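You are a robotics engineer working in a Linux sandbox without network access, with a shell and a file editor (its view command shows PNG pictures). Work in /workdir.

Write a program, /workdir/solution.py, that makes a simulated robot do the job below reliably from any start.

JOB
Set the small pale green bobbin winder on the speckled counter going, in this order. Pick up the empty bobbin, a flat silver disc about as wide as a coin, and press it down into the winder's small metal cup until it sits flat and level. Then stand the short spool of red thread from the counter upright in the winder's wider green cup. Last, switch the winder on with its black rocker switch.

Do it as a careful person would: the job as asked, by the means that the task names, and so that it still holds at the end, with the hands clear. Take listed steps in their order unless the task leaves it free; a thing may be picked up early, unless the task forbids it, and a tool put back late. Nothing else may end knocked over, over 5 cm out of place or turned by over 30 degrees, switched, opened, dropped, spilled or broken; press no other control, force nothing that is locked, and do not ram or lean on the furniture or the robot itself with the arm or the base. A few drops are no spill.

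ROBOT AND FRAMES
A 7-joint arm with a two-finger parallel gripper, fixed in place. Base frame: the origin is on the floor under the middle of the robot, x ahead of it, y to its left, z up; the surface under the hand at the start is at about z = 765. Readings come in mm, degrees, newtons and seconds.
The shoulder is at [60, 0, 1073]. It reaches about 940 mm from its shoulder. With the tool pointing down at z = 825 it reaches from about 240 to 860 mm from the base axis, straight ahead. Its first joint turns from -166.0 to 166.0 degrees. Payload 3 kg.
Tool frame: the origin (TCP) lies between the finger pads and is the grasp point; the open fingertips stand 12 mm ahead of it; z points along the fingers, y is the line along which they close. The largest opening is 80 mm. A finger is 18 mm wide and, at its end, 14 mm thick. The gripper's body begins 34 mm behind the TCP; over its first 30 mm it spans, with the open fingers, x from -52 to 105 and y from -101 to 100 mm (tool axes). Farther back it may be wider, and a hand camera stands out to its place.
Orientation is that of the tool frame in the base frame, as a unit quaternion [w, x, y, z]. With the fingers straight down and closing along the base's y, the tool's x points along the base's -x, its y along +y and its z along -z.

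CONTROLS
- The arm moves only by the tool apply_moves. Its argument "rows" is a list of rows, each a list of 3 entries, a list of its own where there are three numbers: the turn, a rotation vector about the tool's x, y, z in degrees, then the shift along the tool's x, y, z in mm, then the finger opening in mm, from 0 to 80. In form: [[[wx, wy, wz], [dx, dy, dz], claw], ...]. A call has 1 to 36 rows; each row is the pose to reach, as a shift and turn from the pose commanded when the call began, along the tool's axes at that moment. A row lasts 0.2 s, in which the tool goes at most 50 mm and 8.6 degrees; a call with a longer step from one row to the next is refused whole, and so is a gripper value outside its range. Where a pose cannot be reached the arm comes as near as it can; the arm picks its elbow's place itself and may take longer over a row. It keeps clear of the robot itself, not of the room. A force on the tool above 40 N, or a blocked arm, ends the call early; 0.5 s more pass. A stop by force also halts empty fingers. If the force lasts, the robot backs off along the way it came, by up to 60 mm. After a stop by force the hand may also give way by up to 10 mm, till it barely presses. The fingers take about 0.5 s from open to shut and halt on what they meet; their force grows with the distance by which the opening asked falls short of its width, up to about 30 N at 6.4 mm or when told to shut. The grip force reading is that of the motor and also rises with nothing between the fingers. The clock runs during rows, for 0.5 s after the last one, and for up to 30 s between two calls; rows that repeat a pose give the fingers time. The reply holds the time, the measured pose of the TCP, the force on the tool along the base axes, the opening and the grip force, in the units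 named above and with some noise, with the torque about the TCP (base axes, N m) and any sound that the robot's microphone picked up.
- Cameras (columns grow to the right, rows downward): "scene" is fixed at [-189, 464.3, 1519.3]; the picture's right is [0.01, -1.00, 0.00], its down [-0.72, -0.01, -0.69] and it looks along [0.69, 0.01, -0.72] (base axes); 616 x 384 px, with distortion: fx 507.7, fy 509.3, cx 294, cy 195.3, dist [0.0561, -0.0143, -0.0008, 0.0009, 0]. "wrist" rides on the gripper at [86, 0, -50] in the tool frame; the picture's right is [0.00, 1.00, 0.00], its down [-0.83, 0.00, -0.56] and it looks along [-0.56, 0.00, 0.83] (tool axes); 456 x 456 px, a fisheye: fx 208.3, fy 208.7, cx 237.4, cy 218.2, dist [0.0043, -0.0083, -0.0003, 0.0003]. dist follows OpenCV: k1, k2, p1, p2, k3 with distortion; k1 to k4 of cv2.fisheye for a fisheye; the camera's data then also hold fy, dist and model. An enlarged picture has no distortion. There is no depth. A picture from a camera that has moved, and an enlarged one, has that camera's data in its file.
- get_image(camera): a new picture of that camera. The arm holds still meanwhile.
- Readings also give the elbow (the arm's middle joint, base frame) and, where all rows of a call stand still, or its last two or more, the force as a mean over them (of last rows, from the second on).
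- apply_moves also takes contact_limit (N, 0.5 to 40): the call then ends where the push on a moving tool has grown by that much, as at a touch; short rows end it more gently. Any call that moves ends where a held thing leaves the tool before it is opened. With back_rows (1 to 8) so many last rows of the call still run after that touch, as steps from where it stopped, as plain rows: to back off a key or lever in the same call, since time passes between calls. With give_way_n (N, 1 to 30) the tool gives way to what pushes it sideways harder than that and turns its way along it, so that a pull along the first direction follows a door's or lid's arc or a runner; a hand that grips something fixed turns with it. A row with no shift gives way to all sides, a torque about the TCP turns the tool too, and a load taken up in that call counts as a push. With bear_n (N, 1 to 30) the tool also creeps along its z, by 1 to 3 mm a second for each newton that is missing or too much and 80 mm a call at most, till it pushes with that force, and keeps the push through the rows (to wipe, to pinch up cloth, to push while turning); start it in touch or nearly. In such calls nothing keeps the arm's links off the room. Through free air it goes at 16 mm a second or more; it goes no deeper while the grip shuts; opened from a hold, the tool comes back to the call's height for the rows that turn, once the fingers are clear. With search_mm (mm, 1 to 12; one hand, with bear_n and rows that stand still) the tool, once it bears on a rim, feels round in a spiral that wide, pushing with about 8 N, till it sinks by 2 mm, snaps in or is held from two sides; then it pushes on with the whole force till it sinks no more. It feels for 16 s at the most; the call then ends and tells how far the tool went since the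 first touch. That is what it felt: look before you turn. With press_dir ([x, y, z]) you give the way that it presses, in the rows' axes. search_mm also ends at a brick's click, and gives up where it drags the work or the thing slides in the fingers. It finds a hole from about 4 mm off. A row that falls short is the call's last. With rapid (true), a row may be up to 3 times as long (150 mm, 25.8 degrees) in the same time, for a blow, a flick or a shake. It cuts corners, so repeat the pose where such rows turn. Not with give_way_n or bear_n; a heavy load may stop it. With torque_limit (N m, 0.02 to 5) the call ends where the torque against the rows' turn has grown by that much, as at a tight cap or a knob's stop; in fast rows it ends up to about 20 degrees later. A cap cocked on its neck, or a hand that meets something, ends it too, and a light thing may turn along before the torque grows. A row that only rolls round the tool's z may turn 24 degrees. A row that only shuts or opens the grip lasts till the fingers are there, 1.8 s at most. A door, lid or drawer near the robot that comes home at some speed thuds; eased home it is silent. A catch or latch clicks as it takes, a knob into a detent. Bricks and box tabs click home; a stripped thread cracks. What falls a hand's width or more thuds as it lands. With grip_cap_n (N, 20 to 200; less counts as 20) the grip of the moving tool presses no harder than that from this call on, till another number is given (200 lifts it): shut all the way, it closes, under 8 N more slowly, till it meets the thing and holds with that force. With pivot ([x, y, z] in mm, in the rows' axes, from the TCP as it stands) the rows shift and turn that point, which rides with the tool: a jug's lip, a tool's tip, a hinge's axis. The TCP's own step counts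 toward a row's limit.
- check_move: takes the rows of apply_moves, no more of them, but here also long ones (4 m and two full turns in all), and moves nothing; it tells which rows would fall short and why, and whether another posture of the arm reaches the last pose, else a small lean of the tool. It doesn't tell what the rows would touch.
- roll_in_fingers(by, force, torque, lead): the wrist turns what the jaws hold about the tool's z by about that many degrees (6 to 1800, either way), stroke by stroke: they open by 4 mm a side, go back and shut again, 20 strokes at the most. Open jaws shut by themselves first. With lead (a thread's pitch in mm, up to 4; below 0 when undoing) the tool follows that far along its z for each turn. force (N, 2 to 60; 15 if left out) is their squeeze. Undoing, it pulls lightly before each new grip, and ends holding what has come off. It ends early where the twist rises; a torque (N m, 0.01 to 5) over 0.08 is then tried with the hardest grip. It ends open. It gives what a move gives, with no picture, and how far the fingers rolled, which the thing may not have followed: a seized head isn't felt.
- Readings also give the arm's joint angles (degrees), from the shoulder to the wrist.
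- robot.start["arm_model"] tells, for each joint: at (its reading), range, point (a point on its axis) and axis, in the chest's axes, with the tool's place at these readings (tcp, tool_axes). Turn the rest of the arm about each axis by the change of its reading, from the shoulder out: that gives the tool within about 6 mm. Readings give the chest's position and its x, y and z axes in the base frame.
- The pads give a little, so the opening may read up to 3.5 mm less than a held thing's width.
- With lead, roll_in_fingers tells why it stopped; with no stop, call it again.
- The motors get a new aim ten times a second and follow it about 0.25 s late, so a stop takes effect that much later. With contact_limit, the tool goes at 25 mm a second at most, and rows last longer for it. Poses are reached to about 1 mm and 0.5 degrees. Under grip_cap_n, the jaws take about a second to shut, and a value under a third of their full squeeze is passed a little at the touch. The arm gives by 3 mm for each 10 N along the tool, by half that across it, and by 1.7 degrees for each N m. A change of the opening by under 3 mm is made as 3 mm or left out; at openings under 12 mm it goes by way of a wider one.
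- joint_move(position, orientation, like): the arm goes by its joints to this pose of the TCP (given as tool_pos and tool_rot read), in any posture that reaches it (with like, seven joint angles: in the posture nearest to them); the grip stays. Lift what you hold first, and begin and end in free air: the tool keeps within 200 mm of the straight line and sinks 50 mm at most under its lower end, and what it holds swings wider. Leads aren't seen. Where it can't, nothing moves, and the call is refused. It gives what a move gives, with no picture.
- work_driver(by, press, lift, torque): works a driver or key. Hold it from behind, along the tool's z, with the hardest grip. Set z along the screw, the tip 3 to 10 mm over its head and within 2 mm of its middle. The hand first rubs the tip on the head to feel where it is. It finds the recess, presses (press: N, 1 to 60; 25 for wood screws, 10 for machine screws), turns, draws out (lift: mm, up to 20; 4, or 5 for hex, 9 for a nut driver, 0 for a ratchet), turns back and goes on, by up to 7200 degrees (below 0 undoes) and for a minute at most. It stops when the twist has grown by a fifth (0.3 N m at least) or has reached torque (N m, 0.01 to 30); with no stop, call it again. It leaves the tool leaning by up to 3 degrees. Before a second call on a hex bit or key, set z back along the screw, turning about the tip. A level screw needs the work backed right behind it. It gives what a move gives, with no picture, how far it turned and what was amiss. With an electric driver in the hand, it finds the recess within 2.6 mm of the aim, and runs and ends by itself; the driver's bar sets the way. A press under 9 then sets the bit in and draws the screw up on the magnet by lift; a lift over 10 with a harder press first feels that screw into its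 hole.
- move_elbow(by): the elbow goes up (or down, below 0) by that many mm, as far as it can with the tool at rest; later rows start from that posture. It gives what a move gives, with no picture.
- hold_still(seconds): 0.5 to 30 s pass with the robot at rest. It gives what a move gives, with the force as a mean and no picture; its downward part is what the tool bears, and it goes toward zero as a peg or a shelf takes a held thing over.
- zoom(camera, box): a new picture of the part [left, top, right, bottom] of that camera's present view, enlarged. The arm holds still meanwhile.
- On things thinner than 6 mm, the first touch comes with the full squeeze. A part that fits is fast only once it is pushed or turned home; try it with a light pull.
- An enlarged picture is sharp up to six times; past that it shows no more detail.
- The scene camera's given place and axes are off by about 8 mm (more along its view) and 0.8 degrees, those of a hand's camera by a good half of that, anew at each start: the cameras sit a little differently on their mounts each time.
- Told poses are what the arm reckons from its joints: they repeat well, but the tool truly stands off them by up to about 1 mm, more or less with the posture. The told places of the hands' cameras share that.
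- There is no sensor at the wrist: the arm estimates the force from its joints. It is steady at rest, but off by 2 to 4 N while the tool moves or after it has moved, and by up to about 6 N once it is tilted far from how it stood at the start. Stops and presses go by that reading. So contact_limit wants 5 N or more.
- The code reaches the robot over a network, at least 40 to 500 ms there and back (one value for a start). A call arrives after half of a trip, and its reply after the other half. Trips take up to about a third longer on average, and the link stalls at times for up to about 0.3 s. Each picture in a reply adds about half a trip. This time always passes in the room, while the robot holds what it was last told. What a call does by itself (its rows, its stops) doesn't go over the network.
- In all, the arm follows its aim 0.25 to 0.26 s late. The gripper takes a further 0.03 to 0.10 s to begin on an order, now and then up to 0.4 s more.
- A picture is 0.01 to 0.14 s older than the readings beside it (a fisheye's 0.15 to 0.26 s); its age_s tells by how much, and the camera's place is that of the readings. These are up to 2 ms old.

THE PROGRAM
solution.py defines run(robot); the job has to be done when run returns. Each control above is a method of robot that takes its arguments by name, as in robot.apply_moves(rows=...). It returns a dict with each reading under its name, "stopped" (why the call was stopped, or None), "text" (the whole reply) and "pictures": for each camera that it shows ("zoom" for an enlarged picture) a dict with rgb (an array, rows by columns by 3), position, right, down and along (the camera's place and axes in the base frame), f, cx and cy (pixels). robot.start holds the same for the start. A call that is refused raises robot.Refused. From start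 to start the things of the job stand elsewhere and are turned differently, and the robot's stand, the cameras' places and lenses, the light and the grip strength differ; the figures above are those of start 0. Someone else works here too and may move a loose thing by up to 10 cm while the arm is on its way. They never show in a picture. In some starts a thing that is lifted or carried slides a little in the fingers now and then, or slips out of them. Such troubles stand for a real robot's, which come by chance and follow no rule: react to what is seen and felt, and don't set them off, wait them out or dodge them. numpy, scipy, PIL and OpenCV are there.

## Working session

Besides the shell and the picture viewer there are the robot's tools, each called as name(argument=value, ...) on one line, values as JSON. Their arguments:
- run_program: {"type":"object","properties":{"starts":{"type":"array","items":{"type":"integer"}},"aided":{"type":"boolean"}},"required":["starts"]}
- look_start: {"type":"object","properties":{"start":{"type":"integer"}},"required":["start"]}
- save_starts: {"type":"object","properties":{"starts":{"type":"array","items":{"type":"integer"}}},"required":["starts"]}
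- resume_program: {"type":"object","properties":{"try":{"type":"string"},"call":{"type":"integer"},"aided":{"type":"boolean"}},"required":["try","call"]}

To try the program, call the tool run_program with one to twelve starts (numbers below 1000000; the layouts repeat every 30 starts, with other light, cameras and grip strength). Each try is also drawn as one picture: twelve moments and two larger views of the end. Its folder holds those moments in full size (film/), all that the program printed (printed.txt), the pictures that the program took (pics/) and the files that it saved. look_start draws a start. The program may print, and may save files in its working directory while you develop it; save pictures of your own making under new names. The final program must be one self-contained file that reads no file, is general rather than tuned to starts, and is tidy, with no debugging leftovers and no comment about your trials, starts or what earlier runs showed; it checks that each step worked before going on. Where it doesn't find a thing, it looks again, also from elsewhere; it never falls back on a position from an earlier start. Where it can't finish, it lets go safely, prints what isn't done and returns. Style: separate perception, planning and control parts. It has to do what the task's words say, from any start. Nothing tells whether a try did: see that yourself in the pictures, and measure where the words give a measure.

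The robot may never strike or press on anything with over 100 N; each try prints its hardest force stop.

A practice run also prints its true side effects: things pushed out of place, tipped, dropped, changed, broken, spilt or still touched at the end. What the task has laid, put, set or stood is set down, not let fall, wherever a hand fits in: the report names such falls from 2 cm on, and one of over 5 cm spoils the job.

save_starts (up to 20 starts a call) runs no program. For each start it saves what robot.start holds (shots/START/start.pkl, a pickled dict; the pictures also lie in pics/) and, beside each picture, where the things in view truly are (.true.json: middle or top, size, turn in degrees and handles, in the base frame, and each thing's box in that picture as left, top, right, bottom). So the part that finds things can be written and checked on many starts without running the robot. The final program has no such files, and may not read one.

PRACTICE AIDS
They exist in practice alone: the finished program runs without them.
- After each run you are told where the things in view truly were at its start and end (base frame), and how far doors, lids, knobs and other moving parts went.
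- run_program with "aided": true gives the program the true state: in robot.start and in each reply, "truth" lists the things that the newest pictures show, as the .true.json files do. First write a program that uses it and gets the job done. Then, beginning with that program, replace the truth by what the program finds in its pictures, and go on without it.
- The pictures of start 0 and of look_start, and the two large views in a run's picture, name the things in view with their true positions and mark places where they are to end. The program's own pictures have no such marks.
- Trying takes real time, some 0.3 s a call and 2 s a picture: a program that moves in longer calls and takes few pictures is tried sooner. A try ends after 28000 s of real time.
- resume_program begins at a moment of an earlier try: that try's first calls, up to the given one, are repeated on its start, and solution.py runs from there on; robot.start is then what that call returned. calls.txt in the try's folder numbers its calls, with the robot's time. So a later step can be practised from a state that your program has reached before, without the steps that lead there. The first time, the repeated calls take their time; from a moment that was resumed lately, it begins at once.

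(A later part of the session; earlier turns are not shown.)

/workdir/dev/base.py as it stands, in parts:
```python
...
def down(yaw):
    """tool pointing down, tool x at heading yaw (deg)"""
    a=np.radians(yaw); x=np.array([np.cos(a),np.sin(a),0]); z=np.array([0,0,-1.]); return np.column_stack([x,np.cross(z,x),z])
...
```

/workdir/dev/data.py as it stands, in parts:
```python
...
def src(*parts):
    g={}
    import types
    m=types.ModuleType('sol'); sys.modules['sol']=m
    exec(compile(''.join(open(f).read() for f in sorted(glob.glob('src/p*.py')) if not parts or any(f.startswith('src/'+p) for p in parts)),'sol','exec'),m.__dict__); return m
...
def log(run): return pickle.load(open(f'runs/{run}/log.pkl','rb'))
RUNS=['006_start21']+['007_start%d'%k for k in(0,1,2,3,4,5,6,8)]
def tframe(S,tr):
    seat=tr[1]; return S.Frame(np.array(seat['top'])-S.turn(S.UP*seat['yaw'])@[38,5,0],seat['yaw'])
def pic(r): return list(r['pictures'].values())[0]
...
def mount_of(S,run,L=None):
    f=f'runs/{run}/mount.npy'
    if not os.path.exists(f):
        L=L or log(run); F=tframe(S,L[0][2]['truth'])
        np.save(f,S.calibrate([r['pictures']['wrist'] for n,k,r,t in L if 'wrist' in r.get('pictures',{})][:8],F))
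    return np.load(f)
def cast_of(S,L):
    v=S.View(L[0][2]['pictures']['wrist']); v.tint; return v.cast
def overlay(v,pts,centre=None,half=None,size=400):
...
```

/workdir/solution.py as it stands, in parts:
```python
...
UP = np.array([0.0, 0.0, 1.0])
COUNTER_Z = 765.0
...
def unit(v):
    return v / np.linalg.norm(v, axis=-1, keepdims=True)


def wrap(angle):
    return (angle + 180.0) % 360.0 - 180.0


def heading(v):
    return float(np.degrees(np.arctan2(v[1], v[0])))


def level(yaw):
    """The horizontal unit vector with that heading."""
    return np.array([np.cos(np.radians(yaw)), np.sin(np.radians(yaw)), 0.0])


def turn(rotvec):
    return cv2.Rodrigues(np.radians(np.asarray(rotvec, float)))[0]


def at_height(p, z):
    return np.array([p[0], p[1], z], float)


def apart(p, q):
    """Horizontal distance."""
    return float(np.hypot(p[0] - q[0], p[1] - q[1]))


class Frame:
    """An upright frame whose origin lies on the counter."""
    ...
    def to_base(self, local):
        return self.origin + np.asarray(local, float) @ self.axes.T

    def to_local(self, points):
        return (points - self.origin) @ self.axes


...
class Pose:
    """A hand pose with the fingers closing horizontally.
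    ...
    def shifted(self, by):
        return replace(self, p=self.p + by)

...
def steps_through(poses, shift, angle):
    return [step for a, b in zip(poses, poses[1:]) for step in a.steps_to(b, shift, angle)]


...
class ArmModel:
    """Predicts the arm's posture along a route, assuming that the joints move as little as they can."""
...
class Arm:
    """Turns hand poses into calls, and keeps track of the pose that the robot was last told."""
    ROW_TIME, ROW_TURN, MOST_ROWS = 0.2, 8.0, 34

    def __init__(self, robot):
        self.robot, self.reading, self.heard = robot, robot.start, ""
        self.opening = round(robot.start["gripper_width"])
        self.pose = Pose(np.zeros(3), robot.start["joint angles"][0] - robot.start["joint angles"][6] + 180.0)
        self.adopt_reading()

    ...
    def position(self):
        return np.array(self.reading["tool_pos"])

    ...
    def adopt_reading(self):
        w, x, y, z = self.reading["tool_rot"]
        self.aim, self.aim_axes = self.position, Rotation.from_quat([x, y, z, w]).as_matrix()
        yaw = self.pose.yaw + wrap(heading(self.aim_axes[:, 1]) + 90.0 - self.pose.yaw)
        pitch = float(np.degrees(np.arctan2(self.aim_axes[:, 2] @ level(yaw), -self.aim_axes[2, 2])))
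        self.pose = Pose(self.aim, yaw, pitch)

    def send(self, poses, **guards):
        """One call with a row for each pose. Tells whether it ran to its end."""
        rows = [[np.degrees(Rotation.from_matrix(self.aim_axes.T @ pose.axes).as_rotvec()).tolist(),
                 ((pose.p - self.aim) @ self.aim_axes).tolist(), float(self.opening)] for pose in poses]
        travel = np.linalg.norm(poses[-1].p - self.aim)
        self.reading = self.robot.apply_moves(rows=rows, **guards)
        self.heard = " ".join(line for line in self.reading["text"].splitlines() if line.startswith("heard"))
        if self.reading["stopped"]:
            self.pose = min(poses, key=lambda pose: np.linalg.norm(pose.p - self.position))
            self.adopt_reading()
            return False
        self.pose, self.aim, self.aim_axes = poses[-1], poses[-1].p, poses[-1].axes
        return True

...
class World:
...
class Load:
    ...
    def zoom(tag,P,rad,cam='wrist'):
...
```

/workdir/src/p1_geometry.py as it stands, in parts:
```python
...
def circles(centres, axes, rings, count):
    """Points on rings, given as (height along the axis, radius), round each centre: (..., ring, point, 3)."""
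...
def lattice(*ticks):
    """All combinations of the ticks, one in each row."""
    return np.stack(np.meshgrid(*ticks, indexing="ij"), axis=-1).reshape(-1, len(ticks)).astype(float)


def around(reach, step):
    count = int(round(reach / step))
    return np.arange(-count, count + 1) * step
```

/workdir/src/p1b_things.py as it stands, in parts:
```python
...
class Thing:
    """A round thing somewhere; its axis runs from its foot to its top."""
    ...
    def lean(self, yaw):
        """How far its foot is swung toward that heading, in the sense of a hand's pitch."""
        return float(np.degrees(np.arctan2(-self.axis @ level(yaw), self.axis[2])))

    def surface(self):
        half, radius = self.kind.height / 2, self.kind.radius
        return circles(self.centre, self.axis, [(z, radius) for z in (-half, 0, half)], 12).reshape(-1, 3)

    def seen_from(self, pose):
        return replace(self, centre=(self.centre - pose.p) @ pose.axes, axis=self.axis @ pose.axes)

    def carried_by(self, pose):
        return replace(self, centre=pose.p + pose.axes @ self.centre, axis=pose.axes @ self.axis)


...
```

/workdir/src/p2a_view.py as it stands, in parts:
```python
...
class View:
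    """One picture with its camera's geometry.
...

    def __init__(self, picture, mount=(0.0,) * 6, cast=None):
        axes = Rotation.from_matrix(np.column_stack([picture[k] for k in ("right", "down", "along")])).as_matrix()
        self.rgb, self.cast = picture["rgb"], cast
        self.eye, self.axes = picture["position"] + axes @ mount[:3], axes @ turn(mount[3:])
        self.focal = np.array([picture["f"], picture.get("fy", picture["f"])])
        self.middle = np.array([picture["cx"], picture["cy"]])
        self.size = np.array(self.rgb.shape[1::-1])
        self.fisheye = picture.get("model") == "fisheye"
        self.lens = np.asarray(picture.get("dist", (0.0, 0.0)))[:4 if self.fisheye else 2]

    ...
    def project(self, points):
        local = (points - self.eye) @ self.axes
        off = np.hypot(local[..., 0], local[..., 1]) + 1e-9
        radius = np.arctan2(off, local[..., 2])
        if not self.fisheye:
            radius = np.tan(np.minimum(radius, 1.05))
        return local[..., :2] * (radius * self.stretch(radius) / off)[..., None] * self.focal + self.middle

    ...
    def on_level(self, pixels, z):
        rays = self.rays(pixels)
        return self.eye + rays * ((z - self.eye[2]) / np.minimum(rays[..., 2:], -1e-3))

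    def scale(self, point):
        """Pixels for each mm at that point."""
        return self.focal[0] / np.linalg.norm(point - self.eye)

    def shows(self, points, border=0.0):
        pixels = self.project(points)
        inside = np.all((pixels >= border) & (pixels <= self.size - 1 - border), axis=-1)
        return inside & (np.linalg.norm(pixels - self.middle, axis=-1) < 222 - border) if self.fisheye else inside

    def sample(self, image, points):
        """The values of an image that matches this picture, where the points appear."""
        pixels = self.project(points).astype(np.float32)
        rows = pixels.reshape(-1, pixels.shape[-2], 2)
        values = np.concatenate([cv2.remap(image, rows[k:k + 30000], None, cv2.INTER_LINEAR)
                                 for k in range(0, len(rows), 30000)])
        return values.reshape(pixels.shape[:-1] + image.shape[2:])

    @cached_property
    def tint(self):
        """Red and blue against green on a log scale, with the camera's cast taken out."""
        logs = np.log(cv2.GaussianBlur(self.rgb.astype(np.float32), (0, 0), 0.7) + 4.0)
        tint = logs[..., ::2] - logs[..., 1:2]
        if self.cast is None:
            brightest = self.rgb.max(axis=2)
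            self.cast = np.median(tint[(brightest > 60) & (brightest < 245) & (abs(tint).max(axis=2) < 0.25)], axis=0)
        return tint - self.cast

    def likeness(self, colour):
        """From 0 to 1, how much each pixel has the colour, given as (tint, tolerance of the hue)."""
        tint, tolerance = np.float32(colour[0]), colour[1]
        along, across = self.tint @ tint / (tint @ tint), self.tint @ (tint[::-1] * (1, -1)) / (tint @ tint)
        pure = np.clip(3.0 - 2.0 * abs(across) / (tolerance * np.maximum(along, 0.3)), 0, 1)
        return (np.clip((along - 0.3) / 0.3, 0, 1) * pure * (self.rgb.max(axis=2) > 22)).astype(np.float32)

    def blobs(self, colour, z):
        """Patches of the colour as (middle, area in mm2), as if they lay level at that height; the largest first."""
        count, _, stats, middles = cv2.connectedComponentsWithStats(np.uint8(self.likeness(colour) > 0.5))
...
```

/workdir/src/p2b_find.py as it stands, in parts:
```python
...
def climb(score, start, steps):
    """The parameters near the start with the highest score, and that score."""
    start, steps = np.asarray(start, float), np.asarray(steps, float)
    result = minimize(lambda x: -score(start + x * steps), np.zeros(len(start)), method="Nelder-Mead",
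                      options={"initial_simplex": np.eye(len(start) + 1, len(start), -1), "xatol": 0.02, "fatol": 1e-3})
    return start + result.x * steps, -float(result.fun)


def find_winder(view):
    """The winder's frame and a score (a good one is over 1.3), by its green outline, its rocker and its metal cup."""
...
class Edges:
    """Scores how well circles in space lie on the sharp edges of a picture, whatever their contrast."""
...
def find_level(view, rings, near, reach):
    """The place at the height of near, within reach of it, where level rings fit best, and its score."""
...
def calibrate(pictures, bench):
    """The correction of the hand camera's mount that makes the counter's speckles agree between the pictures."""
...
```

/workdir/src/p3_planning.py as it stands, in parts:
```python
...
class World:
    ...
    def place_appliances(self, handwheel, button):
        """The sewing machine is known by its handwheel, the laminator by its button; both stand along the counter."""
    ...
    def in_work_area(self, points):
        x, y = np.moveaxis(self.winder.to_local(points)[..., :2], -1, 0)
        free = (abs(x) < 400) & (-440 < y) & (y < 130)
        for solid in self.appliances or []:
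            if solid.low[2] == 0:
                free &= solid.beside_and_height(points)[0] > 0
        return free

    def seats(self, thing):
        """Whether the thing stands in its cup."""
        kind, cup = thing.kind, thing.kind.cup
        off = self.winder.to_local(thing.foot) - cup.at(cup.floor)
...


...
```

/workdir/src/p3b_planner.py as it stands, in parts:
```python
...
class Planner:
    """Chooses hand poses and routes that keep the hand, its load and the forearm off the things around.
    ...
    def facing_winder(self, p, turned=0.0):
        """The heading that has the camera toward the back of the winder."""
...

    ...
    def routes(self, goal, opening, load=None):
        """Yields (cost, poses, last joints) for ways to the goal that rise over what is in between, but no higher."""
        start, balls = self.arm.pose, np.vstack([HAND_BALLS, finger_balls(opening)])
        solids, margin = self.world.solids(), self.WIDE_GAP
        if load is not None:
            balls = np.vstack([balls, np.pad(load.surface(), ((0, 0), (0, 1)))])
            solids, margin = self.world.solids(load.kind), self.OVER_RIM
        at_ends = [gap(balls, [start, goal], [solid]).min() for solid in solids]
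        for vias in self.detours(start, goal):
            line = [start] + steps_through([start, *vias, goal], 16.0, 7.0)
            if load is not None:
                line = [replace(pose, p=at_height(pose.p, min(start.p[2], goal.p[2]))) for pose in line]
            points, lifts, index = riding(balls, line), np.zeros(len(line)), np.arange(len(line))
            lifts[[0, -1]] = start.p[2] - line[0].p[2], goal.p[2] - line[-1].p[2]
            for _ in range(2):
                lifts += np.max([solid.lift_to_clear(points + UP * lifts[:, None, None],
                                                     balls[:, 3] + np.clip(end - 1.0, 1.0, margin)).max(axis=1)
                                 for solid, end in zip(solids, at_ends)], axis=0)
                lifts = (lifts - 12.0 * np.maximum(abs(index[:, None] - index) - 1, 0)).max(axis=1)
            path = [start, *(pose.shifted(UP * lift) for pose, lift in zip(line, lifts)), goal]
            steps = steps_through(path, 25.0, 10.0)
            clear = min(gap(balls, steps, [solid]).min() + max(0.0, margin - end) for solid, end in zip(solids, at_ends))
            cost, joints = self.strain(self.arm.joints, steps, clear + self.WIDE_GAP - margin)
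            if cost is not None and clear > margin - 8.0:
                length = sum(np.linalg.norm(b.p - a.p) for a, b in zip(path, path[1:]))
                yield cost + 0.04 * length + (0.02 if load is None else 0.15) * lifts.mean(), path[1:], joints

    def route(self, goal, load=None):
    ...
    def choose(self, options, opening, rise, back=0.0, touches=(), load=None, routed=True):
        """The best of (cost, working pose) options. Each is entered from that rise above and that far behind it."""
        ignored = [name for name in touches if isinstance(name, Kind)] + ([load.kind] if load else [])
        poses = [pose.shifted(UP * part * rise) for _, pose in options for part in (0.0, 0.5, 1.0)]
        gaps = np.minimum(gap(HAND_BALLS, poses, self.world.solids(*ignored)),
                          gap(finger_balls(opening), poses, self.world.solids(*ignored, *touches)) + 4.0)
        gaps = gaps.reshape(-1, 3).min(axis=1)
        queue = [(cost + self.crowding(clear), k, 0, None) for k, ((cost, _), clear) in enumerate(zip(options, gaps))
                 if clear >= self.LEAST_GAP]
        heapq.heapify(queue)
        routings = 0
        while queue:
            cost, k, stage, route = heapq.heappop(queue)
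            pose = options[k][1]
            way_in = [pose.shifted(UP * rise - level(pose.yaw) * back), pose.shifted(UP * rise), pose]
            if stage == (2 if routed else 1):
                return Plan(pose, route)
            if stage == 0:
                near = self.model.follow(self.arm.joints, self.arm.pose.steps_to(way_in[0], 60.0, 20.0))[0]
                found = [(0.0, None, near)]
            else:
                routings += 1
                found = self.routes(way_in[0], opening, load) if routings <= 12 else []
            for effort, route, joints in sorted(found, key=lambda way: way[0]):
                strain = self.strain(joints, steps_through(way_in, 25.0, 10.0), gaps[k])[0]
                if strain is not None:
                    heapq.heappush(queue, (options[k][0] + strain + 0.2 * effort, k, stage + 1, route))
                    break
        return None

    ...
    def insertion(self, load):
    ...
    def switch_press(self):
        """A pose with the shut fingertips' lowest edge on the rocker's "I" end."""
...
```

```bash
cd /workdir && python - <<'E'
s=open('src/p3b_planner.py').read()
s=s.replace('''                yield cost + 0.04 * length + (0.02 if load is None else 0.15) * lifts.mean(), path[1:], joints
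''','''                cost += 0.04 * (length - np.linalg.norm(goal.p - start.p)) + (0.02 if load is None else 0.2) * lifts.mean()
                yield cost, path[1:], joints
                if cost < 8.0:
                    return
''')
s=s.replace("heapq.heappush(queue, (options[k][0] + strain + 0.2 * effort, k, stage + 1, route))","heapq.heappush(queue, (options[k][0] + strain + 0.2 * effort - 10 * stage, k, stage + 1, route))")
open('src/p3b_planner.py','w').write(s)
E
cat > src/p2c_spool.py <<'E'


class Thread:
    """Scores how well a spool in space explains the coloured thread and label that a picture shows near a place."""
    THREAD, FLANGE, LABEL, HOLE = 12.4, 4.4, 6.75, 2.8

    def __init__(self, view, near, colour=RED):
        window = np.zeros(view.rgb.shape[:2], np.float32)
        cv2.circle(window, tuple(int(x) for x in view.project(near)), int(48 * view.scale(near)), 1.0, -1)
        self.view, self.seen = view, view.likeness(colour) * window
        self.total = float(self.seen.sum())

    def middle(self, z):
        """Where the coloured patch is, if it lies at that height."""
        moments = cv2.moments(self.seen)
        return self.view.on_level(np.array([moments["m10"], moments["m01"]]) / moments["m00"], z)

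    def overlap(self, centre, axis):
        half, inner = SPOOL.height / 2, SPOOL.height / 2 - self.FLANGE
        ahead = (self.view.eye - centre) @ axis
        end = np.sign(ahead)
        rings = [(-inner, self.THREAD), (inner, self.THREAD), (end * inner, SPOOL.radius - 0.3),
                 (end * half, SPOOL.radius - 0.3), (half, self.LABEL), (half, self.HOLE)]
        pixels = np.int32(16 * self.view.project(circles(centre, axis, rings, 24)).clip(-2000, 2000))
        layers = [(pixels[:2], 1, True), (pixels[2:4], 0, abs(ahead) > inner),
                  (pixels[4], 1, ahead > half), (pixels[5], 0, ahead > half)]
        drawn = np.zeros(self.seen.shape, np.uint8)
        for outline, value, visible in layers:
            if visible:
                cv2.fillConvexPoly(drawn, cv2.convexHull(outline.reshape(-1, 2)), value, shift=4)
        area = cv2.countNonZero(drawn)
        both = cv2.mean(self.seen, drawn)[0] * area
        return both / (area + self.total - both + 1e-6)

    def best(self, place, starts, steps):
        """Fits the parameters that place() turns into a centre and an axis. Returns these and the overlap."""
        def score(x):
            return 10 * self.overlap(*place(x))
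        starts = sorted(starts, key=lambda x: -score(np.array(x, float)))[:6]
        x, _ = max((climb(score, start, steps) for start in starts), key=lambda found: found[1])
        x, value = climb(score, x, np.array(steps) / 2)
        return (*place(x), value / 10)


def standing_spool(view, near, kind, colour):
    """A spool standing on the counter near the place, with its overlap."""
    thread, z = Thread(view, near, colour), COUNTER_Z + kind.height / 2
    if thread.total < 8:
        return None, 0.0
    starts = [thread.middle(z + up)[:2] for up in (0, 10, 20)]
    centre, axis, overlap = thread.best(lambda x: (at_height(x, z), UP), starts, (2, 2))
    return Thing(kind, centre, axis), overlap


def resting_spool(view, near):
    """The red spool near the place, in whatever way it rests, or None."""
    standing, overlap = standing_spool(view, near, SPOOL, RED)
    if standing is None or overlap > 0.86:
        return standing
    thread, z, headings = Thread(view, near), COUNTER_Z + SPOOL.radius - 0.4, range(0, 360, 30)
    fits = [(standing.centre, UP, overlap),
            thread.best(lambda x: (at_height(x, z), level(x[2])), [(*thread.middle(z)[:2], h) for h in headings], (2, 2, 8))]
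    if fits[1][2] < 0.9:
        ray, side = unit(thread.middle(z) - view.eye), view.axes[:, 0]

        def anywhere(x):
            return (thread.middle(COUNTER_Z + x[2]) + side * x[0] + np.cross(ray, side) * x[1],
                    turn(level(x[3] + 90) * x[4]) @ UP)
        starts = lattice((0,), (-6, 0, 6), (20, 45, 70), headings, (5, 45, 90, 135, 175))
        centre, axis, overlap = thread.best(anywhere, starts, (2, 2, 6, 12, 12))
        fits.append((centre, axis, overlap - 0.04))
    centre, axis, overlap = max(fits, key=lambda fit: fit[2])
    return Thing(SPOOL, centre, axis) if overlap > 0.66 and 5 < centre[2] - COUNTER_Z < 100 else None


def spool_in_cup(view, top):
    """The spool standing with its top near that place, told by its top flange and label; or None."""
    place, score = find_level(view, ((0, SPOOL.radius - 0.25), (0, Thread.LABEL), (0, Thread.HOLE)), top, 6)
    return Thing(SPOOL, place - UP * SPOOL.height / 2, UP) if score > 1.7 else None


FLANGES = ((5.6, 10.15), (-5.0, 10.15))


def is_silver(view, centres):
    tints = view.sample(view.tint, circles(centres, UP, ((5.6, 5.0), (5.6, 8.0)), 8)).reshape(len(centres), -1, 2)
    return abs(tints[..., 0].mean(axis=1)) < 0.28


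def bobbin_candidates(view, centres):
    """The most bobbin-like of the given centres, as (score, centre)."""
    centres, found = centres[view.shows(centres, 5 * view.scale(centres[0]))], []
    scores = Edges(view).fit(centres, UP, FLANGES, 28) if len(centres) else np.zeros(0)
    for _ in range(5):
        if scores.max(initial=0.0) > 0.55:
            centre = centres[scores.argmax()]
            if is_silver(view, centre[None])[0]:
                found.append((scores.max(), centre))
            scores[np.linalg.norm(centres - centre, axis=1) < 22] = 0.0
    return found


def flat_bobbin(view, near, reach):
    """The bobbin lying flat near the place and at its height, or None."""
    centre, score = find_level(view, FLANGES, near, reach)
    return Thing(BOBBIN, centre, UP) if score > 0.85 and is_silver(view, centre[None])[0] else None


def held_thing(view, pose, expected):
    """A thing between the fingers, which may have slid and swung from where it is expected; None if it isn't seen."""
    ray, side = unit(expected.centre - view.eye), pose.axes[:, 1]
    frame = np.array([np.cross(ray, side), side, ray])

    def place(x):
        swing = np.radians(x[..., 3:])
        return expected.centre + x[..., :3] @ frame, expected.axis * np.cos(swing) + np.cross(side, expected.axis) * np.sin(swing)

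    if expected.kind is SPOOL:
        thread = Thread(view, expected.centre)
        centre, axis, score = thread.best(place, [np.zeros(4)], (1, 1, 1, 2))
        if score < 0.88:
            starts = lattice(around(21, 3), (0,), (-6, 4, 14), around(60, 10))
            centre, axis, score = max((centre, axis, score), thread.best(place, starts, (2, 1, 3, 6)), key=lambda fit: fit[2])
        return Thing(SPOOL, centre, axis) if score > 0.7 else None

    def doubt(x):
        return 0.012 * abs(x[..., 2]) + 0.003 * abs(x[..., 3])

    tries, edges = lattice(around(9, 0.6), around(1.2, 0.6), around(6, 3), around(56, 4)), Edges(view, 2.0)
    rough = Edges(view, 4.0).fit(*place(tries), FLANGES) - doubt(tries)
    fits = [climb(lambda x: edges.fit(*place(x[None]), FLANGES, 80)[0] - doubt(x), start, (0.3, 0.3, 1.5, 2))
            for start in (np.zeros(4), *tries[np.argsort(-rough)[:4]])]
    x, score = max(fits, key=lambda fit: fit[1])
    return Thing(BOBBIN, *place(x)) if score > 0.62 else None


def find_cup(view, winder, cup, reach):
    """The middle of a cup's rim, or None."""
    rings = ((0, cup.outer),) if cup is METAL_CUP else ((0, cup.inner), (0, cup.outer))
    centre, score = find_level(view, rings, winder.to_base(cup.at(cup.rim)), reach)
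    return centre if score > 0.42 * len(rings) else None


def find_landmark(view, colour, z, areas, near):
    """Of the patches with that colour and a fitting area at that height, the one nearest to a place; or None."""
    places = [place for place, area in view.blobs(colour, COUNTER_Z + z) if areas[0] < area < areas[1]]
    return min((place for place in places if apart(place, near) < 380), key=lambda place: apart(place, near), default=None)


def lamp_is_lit(view, winder):
    grey = view.rgb.min(axis=2).astype(np.float32)
    patch = view.sample(grey, winder.to_base(LAMP + lattice(around(9, 0.5), (0,), around(7, 0.5))))
    return np.percentile(patch, 96) > 1.3 * np.median(patch)
E
cat > src/p2d_eyes.py <<'E'


class Eyes:
    """Takes pictures and finds the things in them."""

    def __init__(self, robot, arm):
        self.robot, self.arm, self.mount = robot, arm, np.zeros(6)
        self.first, self.first_tool = robot.start["pictures"], arm.measured
        self.casts = {camera: View(picture).grey() for camera, picture in self.first.items()}

    def view(self, picture, camera="wrist"):
        return View(picture, self.mount if camera == "wrist" else np.zeros(6), self.casts[camera])

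    def picture(self, camera="wrist"):
        return self.robot.get_image(camera=camera)["pictures"][camera]

    def look(self, camera="wrist"):
        return self.view(self.picture(camera), camera)

    def lens(self, camera):
        """The camera's geometry as it stands now."""
        picture = dict(self.first[camera])
        if camera == "wrist":
            (p0, axes0), (p, axes) = self.first_tool, self.arm.measured
            picture.update({key: axes @ axes0.T @ picture[key] for key in ("right", "down", "along")})
            picture["position"] = p + axes @ axes0.T @ (picture["position"] - p0)
        return self.view(picture, camera)

    def close_up(self, point, radius, camera="wrist"):
        """An enlarged view of the space within that radius of the point, or None if the camera doesn't see it."""
        lens = self.lens(camera)
        if not lens.shows(point, 6):
            return None
        half = np.clip(radius * lens.scale(point), lens.size[1] / 14, lens.size[1] / 3) * lens.size / lens.size[1]
        middle = np.clip(lens.project(point), half, lens.size - half)
        box = [int(round(x)) for x in (*(middle - half), *(middle + half))]
        return self.view(self.robot.zoom(camera=camera, box=box)["pictures"]["zoom"], camera)

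    def rough_winder(self, camera):
        """The winder's frame to a few cm, or None."""
        winder, score = find_winder(self.look(camera))
        view = self.close_up(winder.to_base((0, 0, 30)), 125, camera) if score > 0.5 else None
        if view is not None:
            winder, score = max((winder, score), find_winder(view), key=lambda found: found[1])
        return winder if score > 1.0 else None

    def exact_winder(self):
        """The winder's frame from its two cups, or None."""
        rough, score = find_winder(self.look())
        view = self.close_up(rough.to_base((0, 0, 50)), 78) if score > 0.9 else None
        if view is None:
            return None
        metal, green = (find_cup(view, rough, cup, 10) for cup in (METAL_CUP, GREEN_CUP))
        span = METAL_CUP.at(0) - GREEN_CUP.at(0)
        if metal is None or green is None or abs(apart(metal, green) - np.linalg.norm(span)) > 2.0:
            return None
        yaw = heading(metal - green) - heading(span)
        return Frame((metal + green - turn(UP * yaw) @ (METAL_CUP.at(0) + GREEN_CUP.at(0))) / 2, yaw)

    def cup(self, winder, cup):
        view = self.close_up(winder.to_base(cup.at(cup.rim)), 34)
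        return view and find_cup(view, winder, cup, 6)

    def standing_spools(self, view, world):
        """The spools that a wide view shows standing on the counter."""
        for kind, colour in ((SPOOL, RED), (TEAL_SPOOL, TEAL)):
            fits = [standing_spool(view, place, kind, colour) for place in self.spool_candidates(view, world, colour)]
            thing, overlap = max(fits, key=lambda fit: fit[1], default=(None, 0.0))
            if overlap > 0.55:
                yield thing

    @staticmethod
    def spool_candidates(view, world, colour=RED):
        places = []
        for place, area in view.blobs(colour, COUNTER_Z + 25):
            if 40 < area < 3500 and world.in_work_area(place) and all(apart(place, other) > 45 for other in places):
                places.append(place)
        return places[:4]

    def inspect(self, kind, near, world):
        """A close look for the thing at a place."""
        view = self.close_up(near, 48 if kind is SPOOL else 32)
        if view is None:
            return None
        if kind is BOBBIN:
            return flat_bobbin(view, at_height(near, world.support(near) + kind.height / 2), 9)
        top = world.winder.to_base(kind.cup.at(kind.cup.floor + kind.height))
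        return (apart(near, top) < 25 and spool_in_cup(view, top)) or resting_spool(view, near)

    def scan(self, kind, world, middle, reach):
        """Looks for the thing within that reach of a place, from where the hand is."""
        if kind is SPOOL:
            places = [place for place in self.spool_candidates(self.look(), world) if apart(place, middle) < reach * 1.5]
        else:
            tile, found = 0.32 * (self.lens("wrist").eye[2] - COUNTER_Z), []
            count = int(np.ceil(reach / max(tile, 65.0)))
            ticks = (np.arange(count) * 2 + 1 - count) * reach / count
            for offset in lattice(ticks, ticks, (0,)):
                spot = at_height(middle + world.winder.axes @ offset, COUNTER_Z + 6)
                half = reach / count + 4
                centres = spot + lattice(around(half, 1.1), around(half, 1.1), (0,)) @ world.winder.axes.T
                centres = centres[world.in_work_area(centres)]
                view = self.close_up(centres.mean(axis=0), half + 22) if len(centres) > 500 else None
                if view is not None:
                    centres[:, 2] = world.support(centres) + kind.height / 2
                    found += bobbin_candidates(view, centres)
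            places = [place for _, place in sorted(found, key=lambda candidate: -candidate[0])[:4]]
        return next(filter(None, (self.inspect(kind, place, world) for place in places)), None)

    def load(self, expected):
        """The load as it now sits in the fingers, in the tool's frame, or None."""
        pose = self.arm.measured_pose
        thing = expected.carried_by(pose)
        view = self.close_up(thing.centre, expected.kind.height / 2 + 22)
        thing = view and held_thing(view, pose, thing)
        return thing and thing.seen_from(pose)

    def lamp(self, winder):
        view = self.close_up(winder.to_base(LAMP), 40)
        return view is not None and lamp_is_lit(view, winder)
E
python - <<'E'
s=open('/workdir/src/p2a_view.py').read()
a=s.index('    @cached_property'); b=s.index('    def likeness')
s=s[:a]+'''    @cached_property
    def tint(self):
        """Red and blue against green on a log scale, with the camera's cast taken out."""
        logs = np.log(cv2.GaussianBlur(self.rgb.astype(np.float32), (0, 0), 0.7) + 4.0)
        return logs[..., ::2] - logs[..., 1:2] - np.float32(self.cast)

    def grey(self):
        """The tint of the picture's grey and white things."""
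        brightest = self.rgb.max(axis=2)
        return np.median(self.tint[(brightest > 60) & (brightest < 245) & (abs(self.tint).max(axis=2) < 0.25)], axis=0)

'''+s[b:]
s=s.replace("cast=None","cast=(0.0, 0.0)")
open('/workdir/src/p2a_view.py','w').write(s)
s=open('/workdir/dev/data.py').read()
s=s.replace("v=S.View(L[0][2]['pictures']['wrist']); v.tint; return v.cast","return S.View(L[0][2]['pictures']['wrist']).grey()")
open('/workdir/dev/data.py','w').write(s)
E
cat > src/p4_control.py <<'E'


# ======================================================================================================
# Control
# ======================================================================================================

class Arm:
    """Turns hand poses into calls, and keeps track of the pose that the robot was last told."""
    ROW_TIME, ROW_TURN, MOST_ROWS = 0.2, 8.0, 34

    def __init__(self, robot):
        self.robot, self.reading = robot, robot.start
        self.opening = round(self.width)
        self.pose = Pose(self.position, self.joints[0] - self.joints[6] + 180.0)
        self.adopt_reading()

    @property
    def position(self):
        return np.array(self.reading["tool_pos"])

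    @property
    def joints(self):
        return np.array(self.reading["joint angles"])

    @property
    def width(self):
        return self.reading["gripper_width"]

    @property
    def measured(self):
        return self.position, Rotation.from_quat(np.roll(self.reading["tool_rot"], -1)).as_matrix()

    @property
    def measured_pose(self):
        p, axes = self.measured
        yaw = self.pose.yaw + wrap(heading(axes[:, 1]) + 90.0 - self.pose.yaw)
        return Pose(p, yaw, float(np.degrees(np.arctan2(axes[:, 2] @ level(yaw), -axes[2, 2]))))

    def holds(self, kind):
        return -4.0 < self.width - 2 * kind.radius < 2.5

    def adopt_reading(self):
        self.pose, self.aim_axes = self.measured_pose, self.measured[1]

    def send(self, poses, **guards):
        """One call with a row for each pose. Tells whether it ran to its end."""
        rows = [[np.degrees(Rotation.from_matrix(self.aim_axes.T @ pose.axes).as_rotvec()).tolist(),
                 ((pose.p - self.pose.p) @ self.aim_axes).tolist(), float(self.opening)] for pose in poses]
        self.reading = self.robot.apply_moves(rows=rows, **guards)
        stopped = self.reading["stopped"]
        if stopped:
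            poses = sorted(steps_through([self.pose, *poses], 0.25, 0.25),
                           key=lambda pose: -np.linalg.norm(pose.p - self.position))
        self.pose, self.aim_axes = poses[-1], poses[-1].axes
        if (stopped and "row's line" not in stopped) or np.linalg.norm(self.pose.p - self.position) > 5.0:
            self.adopt_reading()
        return not stopped

    def follow(self, path, speed=220.0, **guards):
        """Moves through the poses at that speed. Tells whether it got to the last."""
        fine = steps_through([self.pose, *path], 1.0, 0.4)
        rows, last = [], self.pose
        for pose, after in zip(fine, fine[1:]):
            if (np.linalg.norm(after.p - last.p) > speed * self.ROW_TIME
                    or np.hypot(after.yaw - last.yaw, after.pitch - last.pitch) > self.ROW_TURN):
                rows.append(pose)
                last = pose
        rows.append(fine[-1])
        while rows:
            count = next((k for k, pose in enumerate(rows) if k >= self.MOST_ROWS or abs(pose.yaw - self.pose.yaw) > 150),
                         len(rows))
            chunk, rows = rows[:count], rows[count:]
            if not self.send(chunk if rows else chunk + chunk[-1:], **guards):
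                return False
        return np.linalg.norm(path[-1].p - self.position) < 5.0

    def rise(self, by, speed=120.0):
        return self.follow([self.pose.shifted(UP * by)], speed)

    def touch_down(self, z, force):
        """Lowers the hand slowly until it pushes with about that force or has reached that height."""
        self.follow([replace(self.pose, p=at_height(self.pose.p, z))], 10.0, contact_limit=force)

    def grip(self, opening):
        self.opening = opening
        self.send([self.pose] * 3)
E
cat > src/p5_task.py <<'E'


# ======================================================================================================
# The job
# ======================================================================================================

class Unfinished(Exception):
    """A step that could not be done, with the reason."""


class Job:
    """The steps of the job, each checked before the next."""
    # Places to look from, in the winder's frame: position, turn from facing the winder's back, pitch.
    HIGH_VIEWS = (((20, -270, 345), -180, 10), ((20, -250, 345), -90, 0), ((20, -210, 345), 0, 20))
    LOW_VIEWS = (((20, -200, 170), -70, 10), ((10, -80, 150), 0, 20))
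    SEARCH_VIEWS = (((20, -300, 270), 0, 20), ((20, -200, 250), -170, 10), ((60, -170, 220), -80, 20),
                    ((-20, -260, 200), -130, 20))
    FRONT_VIEW = ((10, -210, 150), 0, 30)
    CARRY_SPEED, MOST_ROUNDS = 100.0, 14

    def __init__(self, robot):
        self.arm = Arm(robot)
        self.eyes = Eyes(robot, self.arm)
        self.world = World(Frame(self.arm.position))
        self.planner = Planner(self.arm, ArmModel(robot.start), self.world)
        self.held = None

    # ---- getting about

    def travel(self, goal):
        route = self.planner.route(goal)
        return route is not None and self.arm.follow(route)

    def go_look(self, place, turned, pitch):
        p = self.world.winder.to_base(place)
        return self.travel(Pose(p, self.planner.facing_winder(p, turned), pitch))

    def carry(self, route):
        return self.arm.follow(route, self.CARRY_SPEED) and self.arm.holds(self.held.kind)

    # ---- finding things

    def spot_winder(self):
        """The winder's frame to a few cm: from the fixed camera, else from the hand, turned in a half circle."""
        winder = self.eyes.rough_winder("scene") or self.eyes.rough_winder("wrist")
        for bearing in (0, 30, 60, -30, -60):
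            if winder is None:
                self.arm.follow([Pose(at_height(level(bearing) * 430, COUNTER_Z + 345), 180.0 + bearing, 10.0)])
                winder = self.eyes.rough_winder("wrist") or self.eyes.rough_winder("scene")
        if winder is None:
            raise Unfinished("the winder is not in sight")
        return winder

    def survey(self):
        """Finds the winder and what stands around it, and calibrates the hand's camera on the way."""
        world, eyes = self.world, self.eyes
        self.arm.rise(max(0.0, COUNTER_Z + 345 - self.arm.position[2]))
        world.winder = self.spot_winder()
        pictures = []
        for views in (self.HIGH_VIEWS, self.LOW_VIEWS):
            for view in views:
                if self.go_look(*view):
                    pictures.append(eyes.picture())
                    winder, score = find_winder(eyes.view(pictures[-1]))
                    world.winder = winder if score > 1.2 else world.winder
            eyes.mount = calibrate(pictures, world.winder)
            if eyes.mount is None:
                raise Unfinished("the hand's camera could not be calibrated")
            self.note_appliances(pictures)
        self.measure_winder()
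        self.note_appliances(pictures)
        for picture in pictures:
            self.note_spools(eyes.view(picture))

    def note_appliances(self, pictures):
        views, near = [self.eyes.view(picture) for picture in pictures[2::-1]], self.world.winder.origin
        marks = [next((place for place in (find_landmark(view, *mark, near) for view in views) if place is not None), None)
                 for mark in ((PINK, 220, (1500, 16000)), (ORANGE, 95, (180, 700)))]
        self.world.place_appliances(*marks)

    def note_spools(self, view):
        for spool in self.eyes.standing_spools(view, self.world):
            known = self.world.things.get(spool.kind)
            if known is None or apart(known.centre, spool.centre) > 12:
                self.world.things[spool.kind] = spool

    def measure_winder(self):
        for place in ((10, -80, 150), (25, -110, 140), (0, -60, 170)):
            winder = self.eyes.exact_winder() if self.go_look(place, 0, 20) else None
            if winder is not None:
                self.world.winder = winder
                return
        raise Unfinished("the winder's cups are not in sight")

    def search(self, kind):
        """Looks for the thing all over the counter, from one place after another."""
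        middle = self.world.winder.to_base((20, -180, 0))
        for view in self.SEARCH_VIEWS:
            thing = self.eyes.scan(kind, self.world, middle, 300) if self.go_look(*view) else None
            if thing is not None:
                return thing
        raise Unfinished(f"the {kind.name} is not in sight")

    def look_again(self, kind, near):
        """Renews what is known of the thing: at that place, else around it. Forgets it if it isn't there."""
        self.world.things.pop(kind, None)
        thing = self.eyes.inspect(kind, near, self.world) or self.eyes.scan(kind, self.world, near, 125)
        if thing is not None:
            self.world.things[kind] = thing
        return thing

    # ---- handling things

    def load(self, kind):
        """Gets the thing into its cup, taking it up anew from wherever it is until it is seen to stand there."""
        for _ in range(self.MOST_ROUNDS):
            if kind not in self.world.things:
                self.world.things[kind] = self.search(kind)
            elif self.world.seats(self.world.things[kind]):
                return
            elif self.pick_up(self.world.things[kind]):
                if not self.insert() and self.arm.holds(kind):
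                    self.set_down()
                self.let_go()
        raise Unfinished(f"the {kind.name} did not get into its cup")

    def pick_up(self, thing):
        arm, kind = self.arm, thing.kind
        for spare in (22, 12):
            plan = self.planner.grasp(thing, 2 * kind.radius + spare)
            if plan:
                break
        else:
            raise Unfinished(f"the hand does not fit at the {kind.name}")
        arm.opening = 2 * kind.radius + spare
        if not arm.follow(plan.route):
            return False
        self.note_spools(self.eyes.look())
        seen = self.look_again(kind, thing.centre)
        if seen is None or np.linalg.norm(seen.centre - thing.centre) > 7 or seen.axis @ thing.axis < 0.99:
            return False
        grasp = plan.pose.shifted(seen.centre - thing.centre)
        arm.follow([grasp.shifted(UP * 35), grasp], 60.0, contact_limit=8)
        if abs(arm.position[2] - grasp.p[2]) < 4:
            arm.grip(0)
        self.held = seen.seen_from(arm.measured_pose)
        if arm.opening == 0 and arm.holds(kind) and self.carry([arm.pose.shifted(UP * self.planner.OVER_COUNTER)]):
            del self.world.things[kind]
            return True
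        self.let_go()
        return False

    def check_load(self):
        """Looks at the load. Tells whether it still sits in the fingers much as it did."""
        before, now = self.held, self.eyes.load(self.held)
        self.held = now or before
        return now is not None and np.linalg.norm(now.foot - before.foot) < 4.5 and now.axis @ before.axis > 0.996

    def insert(self):
        """Carries the load to its cup and presses it home. Tells whether it went all the way down."""
        arm, world, kind, cup = self.arm, self.world, self.held.kind, self.held.kind.cup
        depth = cup.rim - cup.floor
        self.check_load()
        for _ in range(5):
            plan = self.planner.insertion(self.held)
            if plan is None or not self.carry(plan.route):
                return False
            rim = self.eyes.cup(world.winder, cup)
            if rim is None:
                self.measure_winder()
                continue
            world.winder = Frame(world.winder.origin + rim - world.winder.to_base(cup.at(cup.rim)), world.winder.yaw)
            if not self.check_load():
                continue
            seat = self.planner.seat(self.held, plan.pose.yaw, plan.pose.pitch)
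            if not self.carry([seat.shifted(UP * (depth + self.planner.OVER_RIM))]):
                return False
            if not self.check_load():
                continue
            seat = self.planner.seat(self.held, plan.pose.yaw, plan.pose.pitch)
            if not self.carry([seat.shifted(UP * (depth + 10)), seat.shifted(UP * (depth + 4))]):
                return False
            arm.touch_down(seat.p[2] - 5, 8)
            if not arm.holds(kind) or arm.position[2] - seat.p[2] < 0.55 * depth:
                return True
            if not self.carry([seat.shifted(UP * (depth + self.planner.OVER_RIM))]):
                return False
            self.check_load()
        return False

    def set_down(self):
        """Puts the load on a free part of the counter, from where it can be taken with a better grip."""
        for _ in range(3):
            plan = self.planner.set_down(self.held)
            if plan is None or not self.carry(plan.route) or self.check_load():
                break
        self.lower_load()

    def lower_load(self):
        if self.arm.holds(self.held.kind):
            foot = min(self.held.carried_by(self.arm.pose).surface(), key=lambda point: point[2])
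            clear = max(0.0, foot[2] - self.world.support(foot) - 20)
            self.arm.follow([self.arm.pose.shifted(-UP * clear)], 25.0, contact_limit=6)
            self.arm.touch_down(self.arm.pose.p[2] - (foot[2] - clear - COUNTER_Z) - 5, 6)

    def let_go(self):
        """Opens the fingers, rises clear and looks where the thing is now."""
        thing, self.held = self.held.carried_by(self.arm.pose), None
        self.arm.grip(max(self.arm.opening, 2 * thing.kind.radius + 14))
        self.arm.rise(58)
        support = self.world.support(thing.centre)
        self.look_again(thing.kind, at_height(thing.centre, min(thing.centre[2], support + thing.kind.height / 2)))

    def both_seated(self):
        self.go_look(*self.LOW_VIEWS[-1])
        things = [self.look_again(kind, self.world.winder.to_base(kind.cup.at(kind.cup.floor + kind.height / 2)))
                  for kind in (BOBBIN, SPOOL)]
        return all(thing is not None and self.world.seats(thing) for thing in things)

    def switch_on(self):
        arm = self.arm
        arm.grip(0)
        for force in (10, 18, 30):
            plan = self.planner.switch_press()
            if plan is not None and arm.follow([*plan.route, plan.pose.shifted(UP * 5)]):
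                arm.touch_down(plan.pose.p[2] - 4 - force / 2.5, force)
                arm.rise(35)
            if self.go_look(*self.FRONT_VIEW) and self.eyes.lamp(self.world.winder):
                return
        raise Unfinished("the winder's lamp did not light")

    def withdraw(self):
        """Sets down what is still in the hand and takes the hand clear."""
        if self.held is not None:
            self.set_down()
            self.let_go()
        self.go_look(*self.SEARCH_VIEWS[0])


def run(robot):
    job = Job(robot)
    to_do = ["seat the bobbin in the metal cup", "stand the red spool in the green cup", "switch the winder on"]
    done = 0
    try:
        job.survey()
        for _ in range(3):
            for done, kind in enumerate((BOBBIN, SPOOL)):
                job.load(kind)
            if job.both_seated():
                break
        else:
            done = 0
            raise Unfinished("bobbin and spool do not both stay in their cups")
        done = 2
        job.switch_on()
        print("Done: the bobbin and the spool are in their cups and the winder runs.")
    except (Unfinished, robot.Refused) as reason:
        job.withdraw()
        print(f"Stopped because {reason}. Not done: {'; '.join(to_do[done:])}.")
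E
cat > dev/trace.py <<'E'

# ---- development tracing
import pickle as _pk, time as _tm, traceback as _tb
_LOG=[]; _OUT=[]; _ST={'tag':'','truth':None,'F':None,'t':0}
def _say(*a): _OUT.append('%5.1f '%_ST['t']+' '.join(str(x) for x in a))
def _loc(p): return (_ST['F'] or _ST['job'].world.winder).to_local(np.array(p,float)).round(1).tolist()
def _tr(kind):
    t=_ST['truth']
    if not t or kind not in(BOBBIN,SPOOL): return ''
    x=t[0 if kind is BOBBIN else 2]; return ' TRUE %s tilt %s'%(_loc(x['centre']),x['tilt'])
def _fmt(x):
    if isinstance(x,Thing):
        if np.linalg.norm(x.centre)<150:
            y=x.carried_by(_ST['job'].arm.measured_pose); return 'load%s lean %.1f at %s'%(x.centre.round(1).tolist(),y.lean(_ST['job'].arm.pose.yaw),_loc(y.centre))+_tr(x.kind)
        return '%s %s tilt %.0f hd %.0f'%(x.kind.name,_loc(x.centre),x.tilt,heading(x.axis)-_ST['job'].world.winder.yaw)+_tr(x.kind)
    if isinstance(x,Plan): return 'plan %s yaw %.0f pitch %.0f top %.0f'%(_loc(x.pose.p),x.pose.yaw-_ST['job'].world.winder.yaw,x.pose.pitch,max([p.p[2] for p in x.route or [x.pose]])-765)
    if isinstance(x,Frame): return 'frame %s %.1f'%(_loc(x.origin),x.yaw-(_ST['F'].yaw if _ST['F'] else 0))
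    if isinstance(x,np.ndarray) and x.shape==(3,): return str(_loc(x))
    if isinstance(x,np.ndarray): return str(x.round(2).tolist())
    if isinstance(x,(tuple,list)): return '('+', '.join(_fmt(y) for y in x)+')'
    if isinstance(x,(float,np.floating)): return '%.2f'%x
    return str(x)
class _Rec:
    def __init__(s,robot): s._r=robot; s.start=robot.start; s.Refused=robot.Refused; _LOG.append(('start',{},robot.start,'')); s.see(robot.start)
    def see(s,r):
        t=r.get('truth'); _ST['t']=r.get('time_s',_ST['t'])
        if t:
            if _ST['F'] is None: _ST['F']=Frame(np.array(t[1]['top'])-turn(UP*t[1]['yaw'])@[38,5,0],t[1]['yaw'])
            _ST['truth']=t
    def __getattr__(s,n):
        f=getattr(s._r,n)
        def call(**k):
            r=f(**k); _LOG.append((n,k,r,_ST['tag'])); s.see(r)
            if n=='apply_moves' and (r['stopped'] or 'heard' in r['text'] or 'short' in r['text']):
                _say('  #%d'%(len(_LOG)-1),'stop:',(r['stopped'] or '')[:62],_loc(r['tool_pos']),'w',r['gripper_width'],[l for l in r['text'].splitlines() if l.startswith('heard') or 'short' in l])
            return r
        return call
def _wrap(owner,name,show=True,tag=True):
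    f=getattr(owner,name) if owner else globals()[name]
    def g(*a,**k):
        old=_ST['tag']
        if tag: _ST['tag']=old+'/'+name+''.join(':'+x.name.split()[-1] for x in a if isinstance(x,Kind))
        t=_tm.process_time()
        try: r=f(*a,**k)
        finally: _ST['tag']=old
        if show: _say('#%d'%(len(_LOG)-1),old.split('/')[-1]+'.'+name,'->',_fmt(r),'(%.0fs)'%(_tm.process_time()-t) if _tm.process_time()-t>3 else '')
        return r
    setattr(owner,name,g) if owner else globals().__setitem__(name,g)
for _n in('survey','load','pick_up','insert','set_down','let_go','both_seated','switch_on','search','withdraw'): _wrap(Job,_n,_n in('insert','both_seated'))
for _n in('rough_winder','exact_winder','cup','inspect','scan','load','lamp'): _wrap(Eyes,_n)
for _n in('insertion','set_down','switch_press'): _wrap(Planner,_n)
_wrap(None,'calibrate'); _wrap(None,'find_landmark')
_grasp=Planner.grasp
def _g(self,thing,opening,to_right_it=False):
    r=_grasp(self,thing,opening,to_right_it)
    if not to_right_it: _say('grasp ->',_fmt(r))
    return r
Planner.grasp=_g
_td=Arm.touch_down
def _t(self,z,force):
    _td(self,z,force); _say('#%d'%(len(_LOG)-1),'touch dz %.1f'%(self.position[2]-z-5),'xy err',(self.position-self.pose.p)[:2].round(1),'joints',self.joints.round())
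Arm.touch_down=_t
_ji=Job.__init__
def _j(self,robot): _ji(self,robot); _ST['job']=self
Job.__init__=_j
_run=run
def run(robot):
    rec=_Rec(robot)
    try: _run(rec)
    except Exception: _say(_tb.format_exc()); print(_tb.format_exc()[-600:])
    finally:
        _pk.dump(_LOG,open('log.pkl','wb')); open('trace.txt','w').write('\n'.join(_OUT)+'\n'); np.save('mount.npy',_ST['job'].eyes.mount)
E
cat > build.sh <<'E'
#!/bin/sh
cd /workdir; cat src/p*.py > solution.py; [ "$1" = final ] || cat dev/trace.py "$@" >> solution.py; python -c "import ast;ast.parse(open('solution.py').read())" && wc -l solution.py
E
chmod +x build.sh; ./build.sh; ls src
python - <<'E'
import sys; sys.path.insert(0,'dev')
from data import *
S=src()
np.set_printoptions(precision=1,suppress=True,linewidth=200)
for run in RUNS:
    L=log(run); F=tframe(S,L[0][2]['truth']); m=mount_of(S,run,L); cast=cast_of(S,L); arm=S.Arm(type('R',(),{'start':L[0][2]})); o=[]
    for n,k,r,t in L[1:]:
        if 'tool_pos' in r: arm.reading=r
        if r['pictures'] and t.split('_')[-1] in('grasp','lift','over','in'):
            kind,x=(S.BOBBIN,r['truth'][0]) if t[0]=='b' else (S.SPOOL,r['truth'][2]); v=S.View(pic(r),m,cast); pose=arm.measured_pose
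            if t.endswith('grasp'): load=S.Thing(kind,S.at_height(x['centre'],765+kind.height/2),S.UP).seen_from(pose)
            t0=time.time(); h=S.held_thing(v,pose,load.carried_by(pose))
            if h is None: o.append(t+' NONE'); continue
            e=h.centre-x['centre']; o.append('%s %s %.0f/%d %.1fs'%(t[0]+t.split('_')[1][:2],np.array([e@S.level(pose.yaw),e@S.level(pose.yaw+90),e[2]]),h.lean(pose.yaw),x['tilt'],time.time()-t0))
    print(run,*o,sep=' | ')
E
```

```text
1436 solution.py
p0_head.py
p1_geometry.py
p1b_things.py
p2a_view.py
p2b_find.py
p2c_spool.py
p2d_eyes.py
p3_planning.py
p3b_planner.py
p4_control.py
p5_task.py
006_start21 | bgr [-5.3 -2.3 -4.1] -35/0 0.4s | bli [-3.  -1.   1.6] -22/0 0.4s | bov [-0.2  0.6  1.5] -0/0 0.4s | bin [0.2 0.3 1.2] -3/0 0.4s | sgr [-1.8 -0.4  0.4] -0/0 0.1s | sli [-1.5 -1.1  0.4] -0/0 0.1s | sov [-1.1  1.1 -0.4] 1/0 0.1s | sin [-5.3  0.4 -1.6] -7/0 0.5s
007_start0
007_start1 | bgr [-4.1 -0.7 -0.8] -27/0 0.4s | bli [-4.2 -0.6 -0.3] -27/0 0.4s | bov [-4.1 -0.6  3. ] -23/0 0.4s | bin [ 0.8 -0.3  1.4] -1/0 0.4s | sgr [-1.2 -1.1  0. ] -0/0 0.1s | sli [-1.4 -1.2  0.6] -0/0 0.1s | sov [-0.9 -1.1  0.2] 0/0 0.1s | sin [-5.6 -0.6 -2. ] -7/0 0.5s
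007_start2 | bgr [0.3 0.6 0.9] -1/0 0.4s | bli [0.6 0.3 1.2] -1/0 0.4s | bov [1.  0.2 0.5] 0/1 0.3s | bin [1.1 0.3 1.3] -2/1 0.3s | sgr [-0.8 -0.   0.5] -0/0 0.1s | sli [-0.4  0.6  0.7] -0/0 0.1s | sov [ 0.5 -0.1  0.6] 0/0 0.1s | sin [-5.1 -0.7 -1.7] -8/0 0.5s
007_start3 | bgr [ 1.  -0.7 -0.2] -0/0 0.4s | bli [ 0.7 -0.3  0.4] -1/0 0.3s | bov [ 1.1 -1.2  1.5] 0/0 0.4s | bin [ 0.9 -1.3  0.4] -2/0 0.4s | sgr [ 0.6 -0.5 -0.5] -0/0 0.1s | sli [ 0.2 -1.1 -1.1] 0/0 0.1s | sov [-0.5 -0.7 -1.6] 0/0 0.1s | sin [-4.3 -1.  -3.2] -6/0 0.6s
007_start4
007_start5
007_start6 | bgr [0.5 0.6 0.7] -2/0 0.3s | bli [0.7 0.5 0.9] 0/0 0.4s | bov [-3.   0.4  2.2] -24/0 0.3s | bin [-2.3  0.   1.7] -26/0 0.3s | sgr [-0.6  0.5  0.2] 0/0 0.1s | sli [-0.9  0.8 -0.1] 0/0 0.1s | sov [ 0.6  0.2 -0.6] -43/43 0.6s | sin [ 0.6  0.  -0.1] -48/48 0.6s
007_start8 | bgr [0.2 0.  1.2] -2/0 0.4s | bli [ 0.2 -0.1  1.3] -2/0 0.4s | bov [ 0.9 -0.5  0.8] -3/2 0.4s | bin [-2.5 -0.7  1.8] -30/2 0.4s | sgr [ 0.  -0.6  0.3] -0/0 0.1s | sli [-0.5 -0.2  0.7] 0/0 0.1s | sov [ 0.3 -0.1 -0.2] 0/0 0.1s | sin [-4.8 -0.4 -1.4] -7/0 0.6s
```

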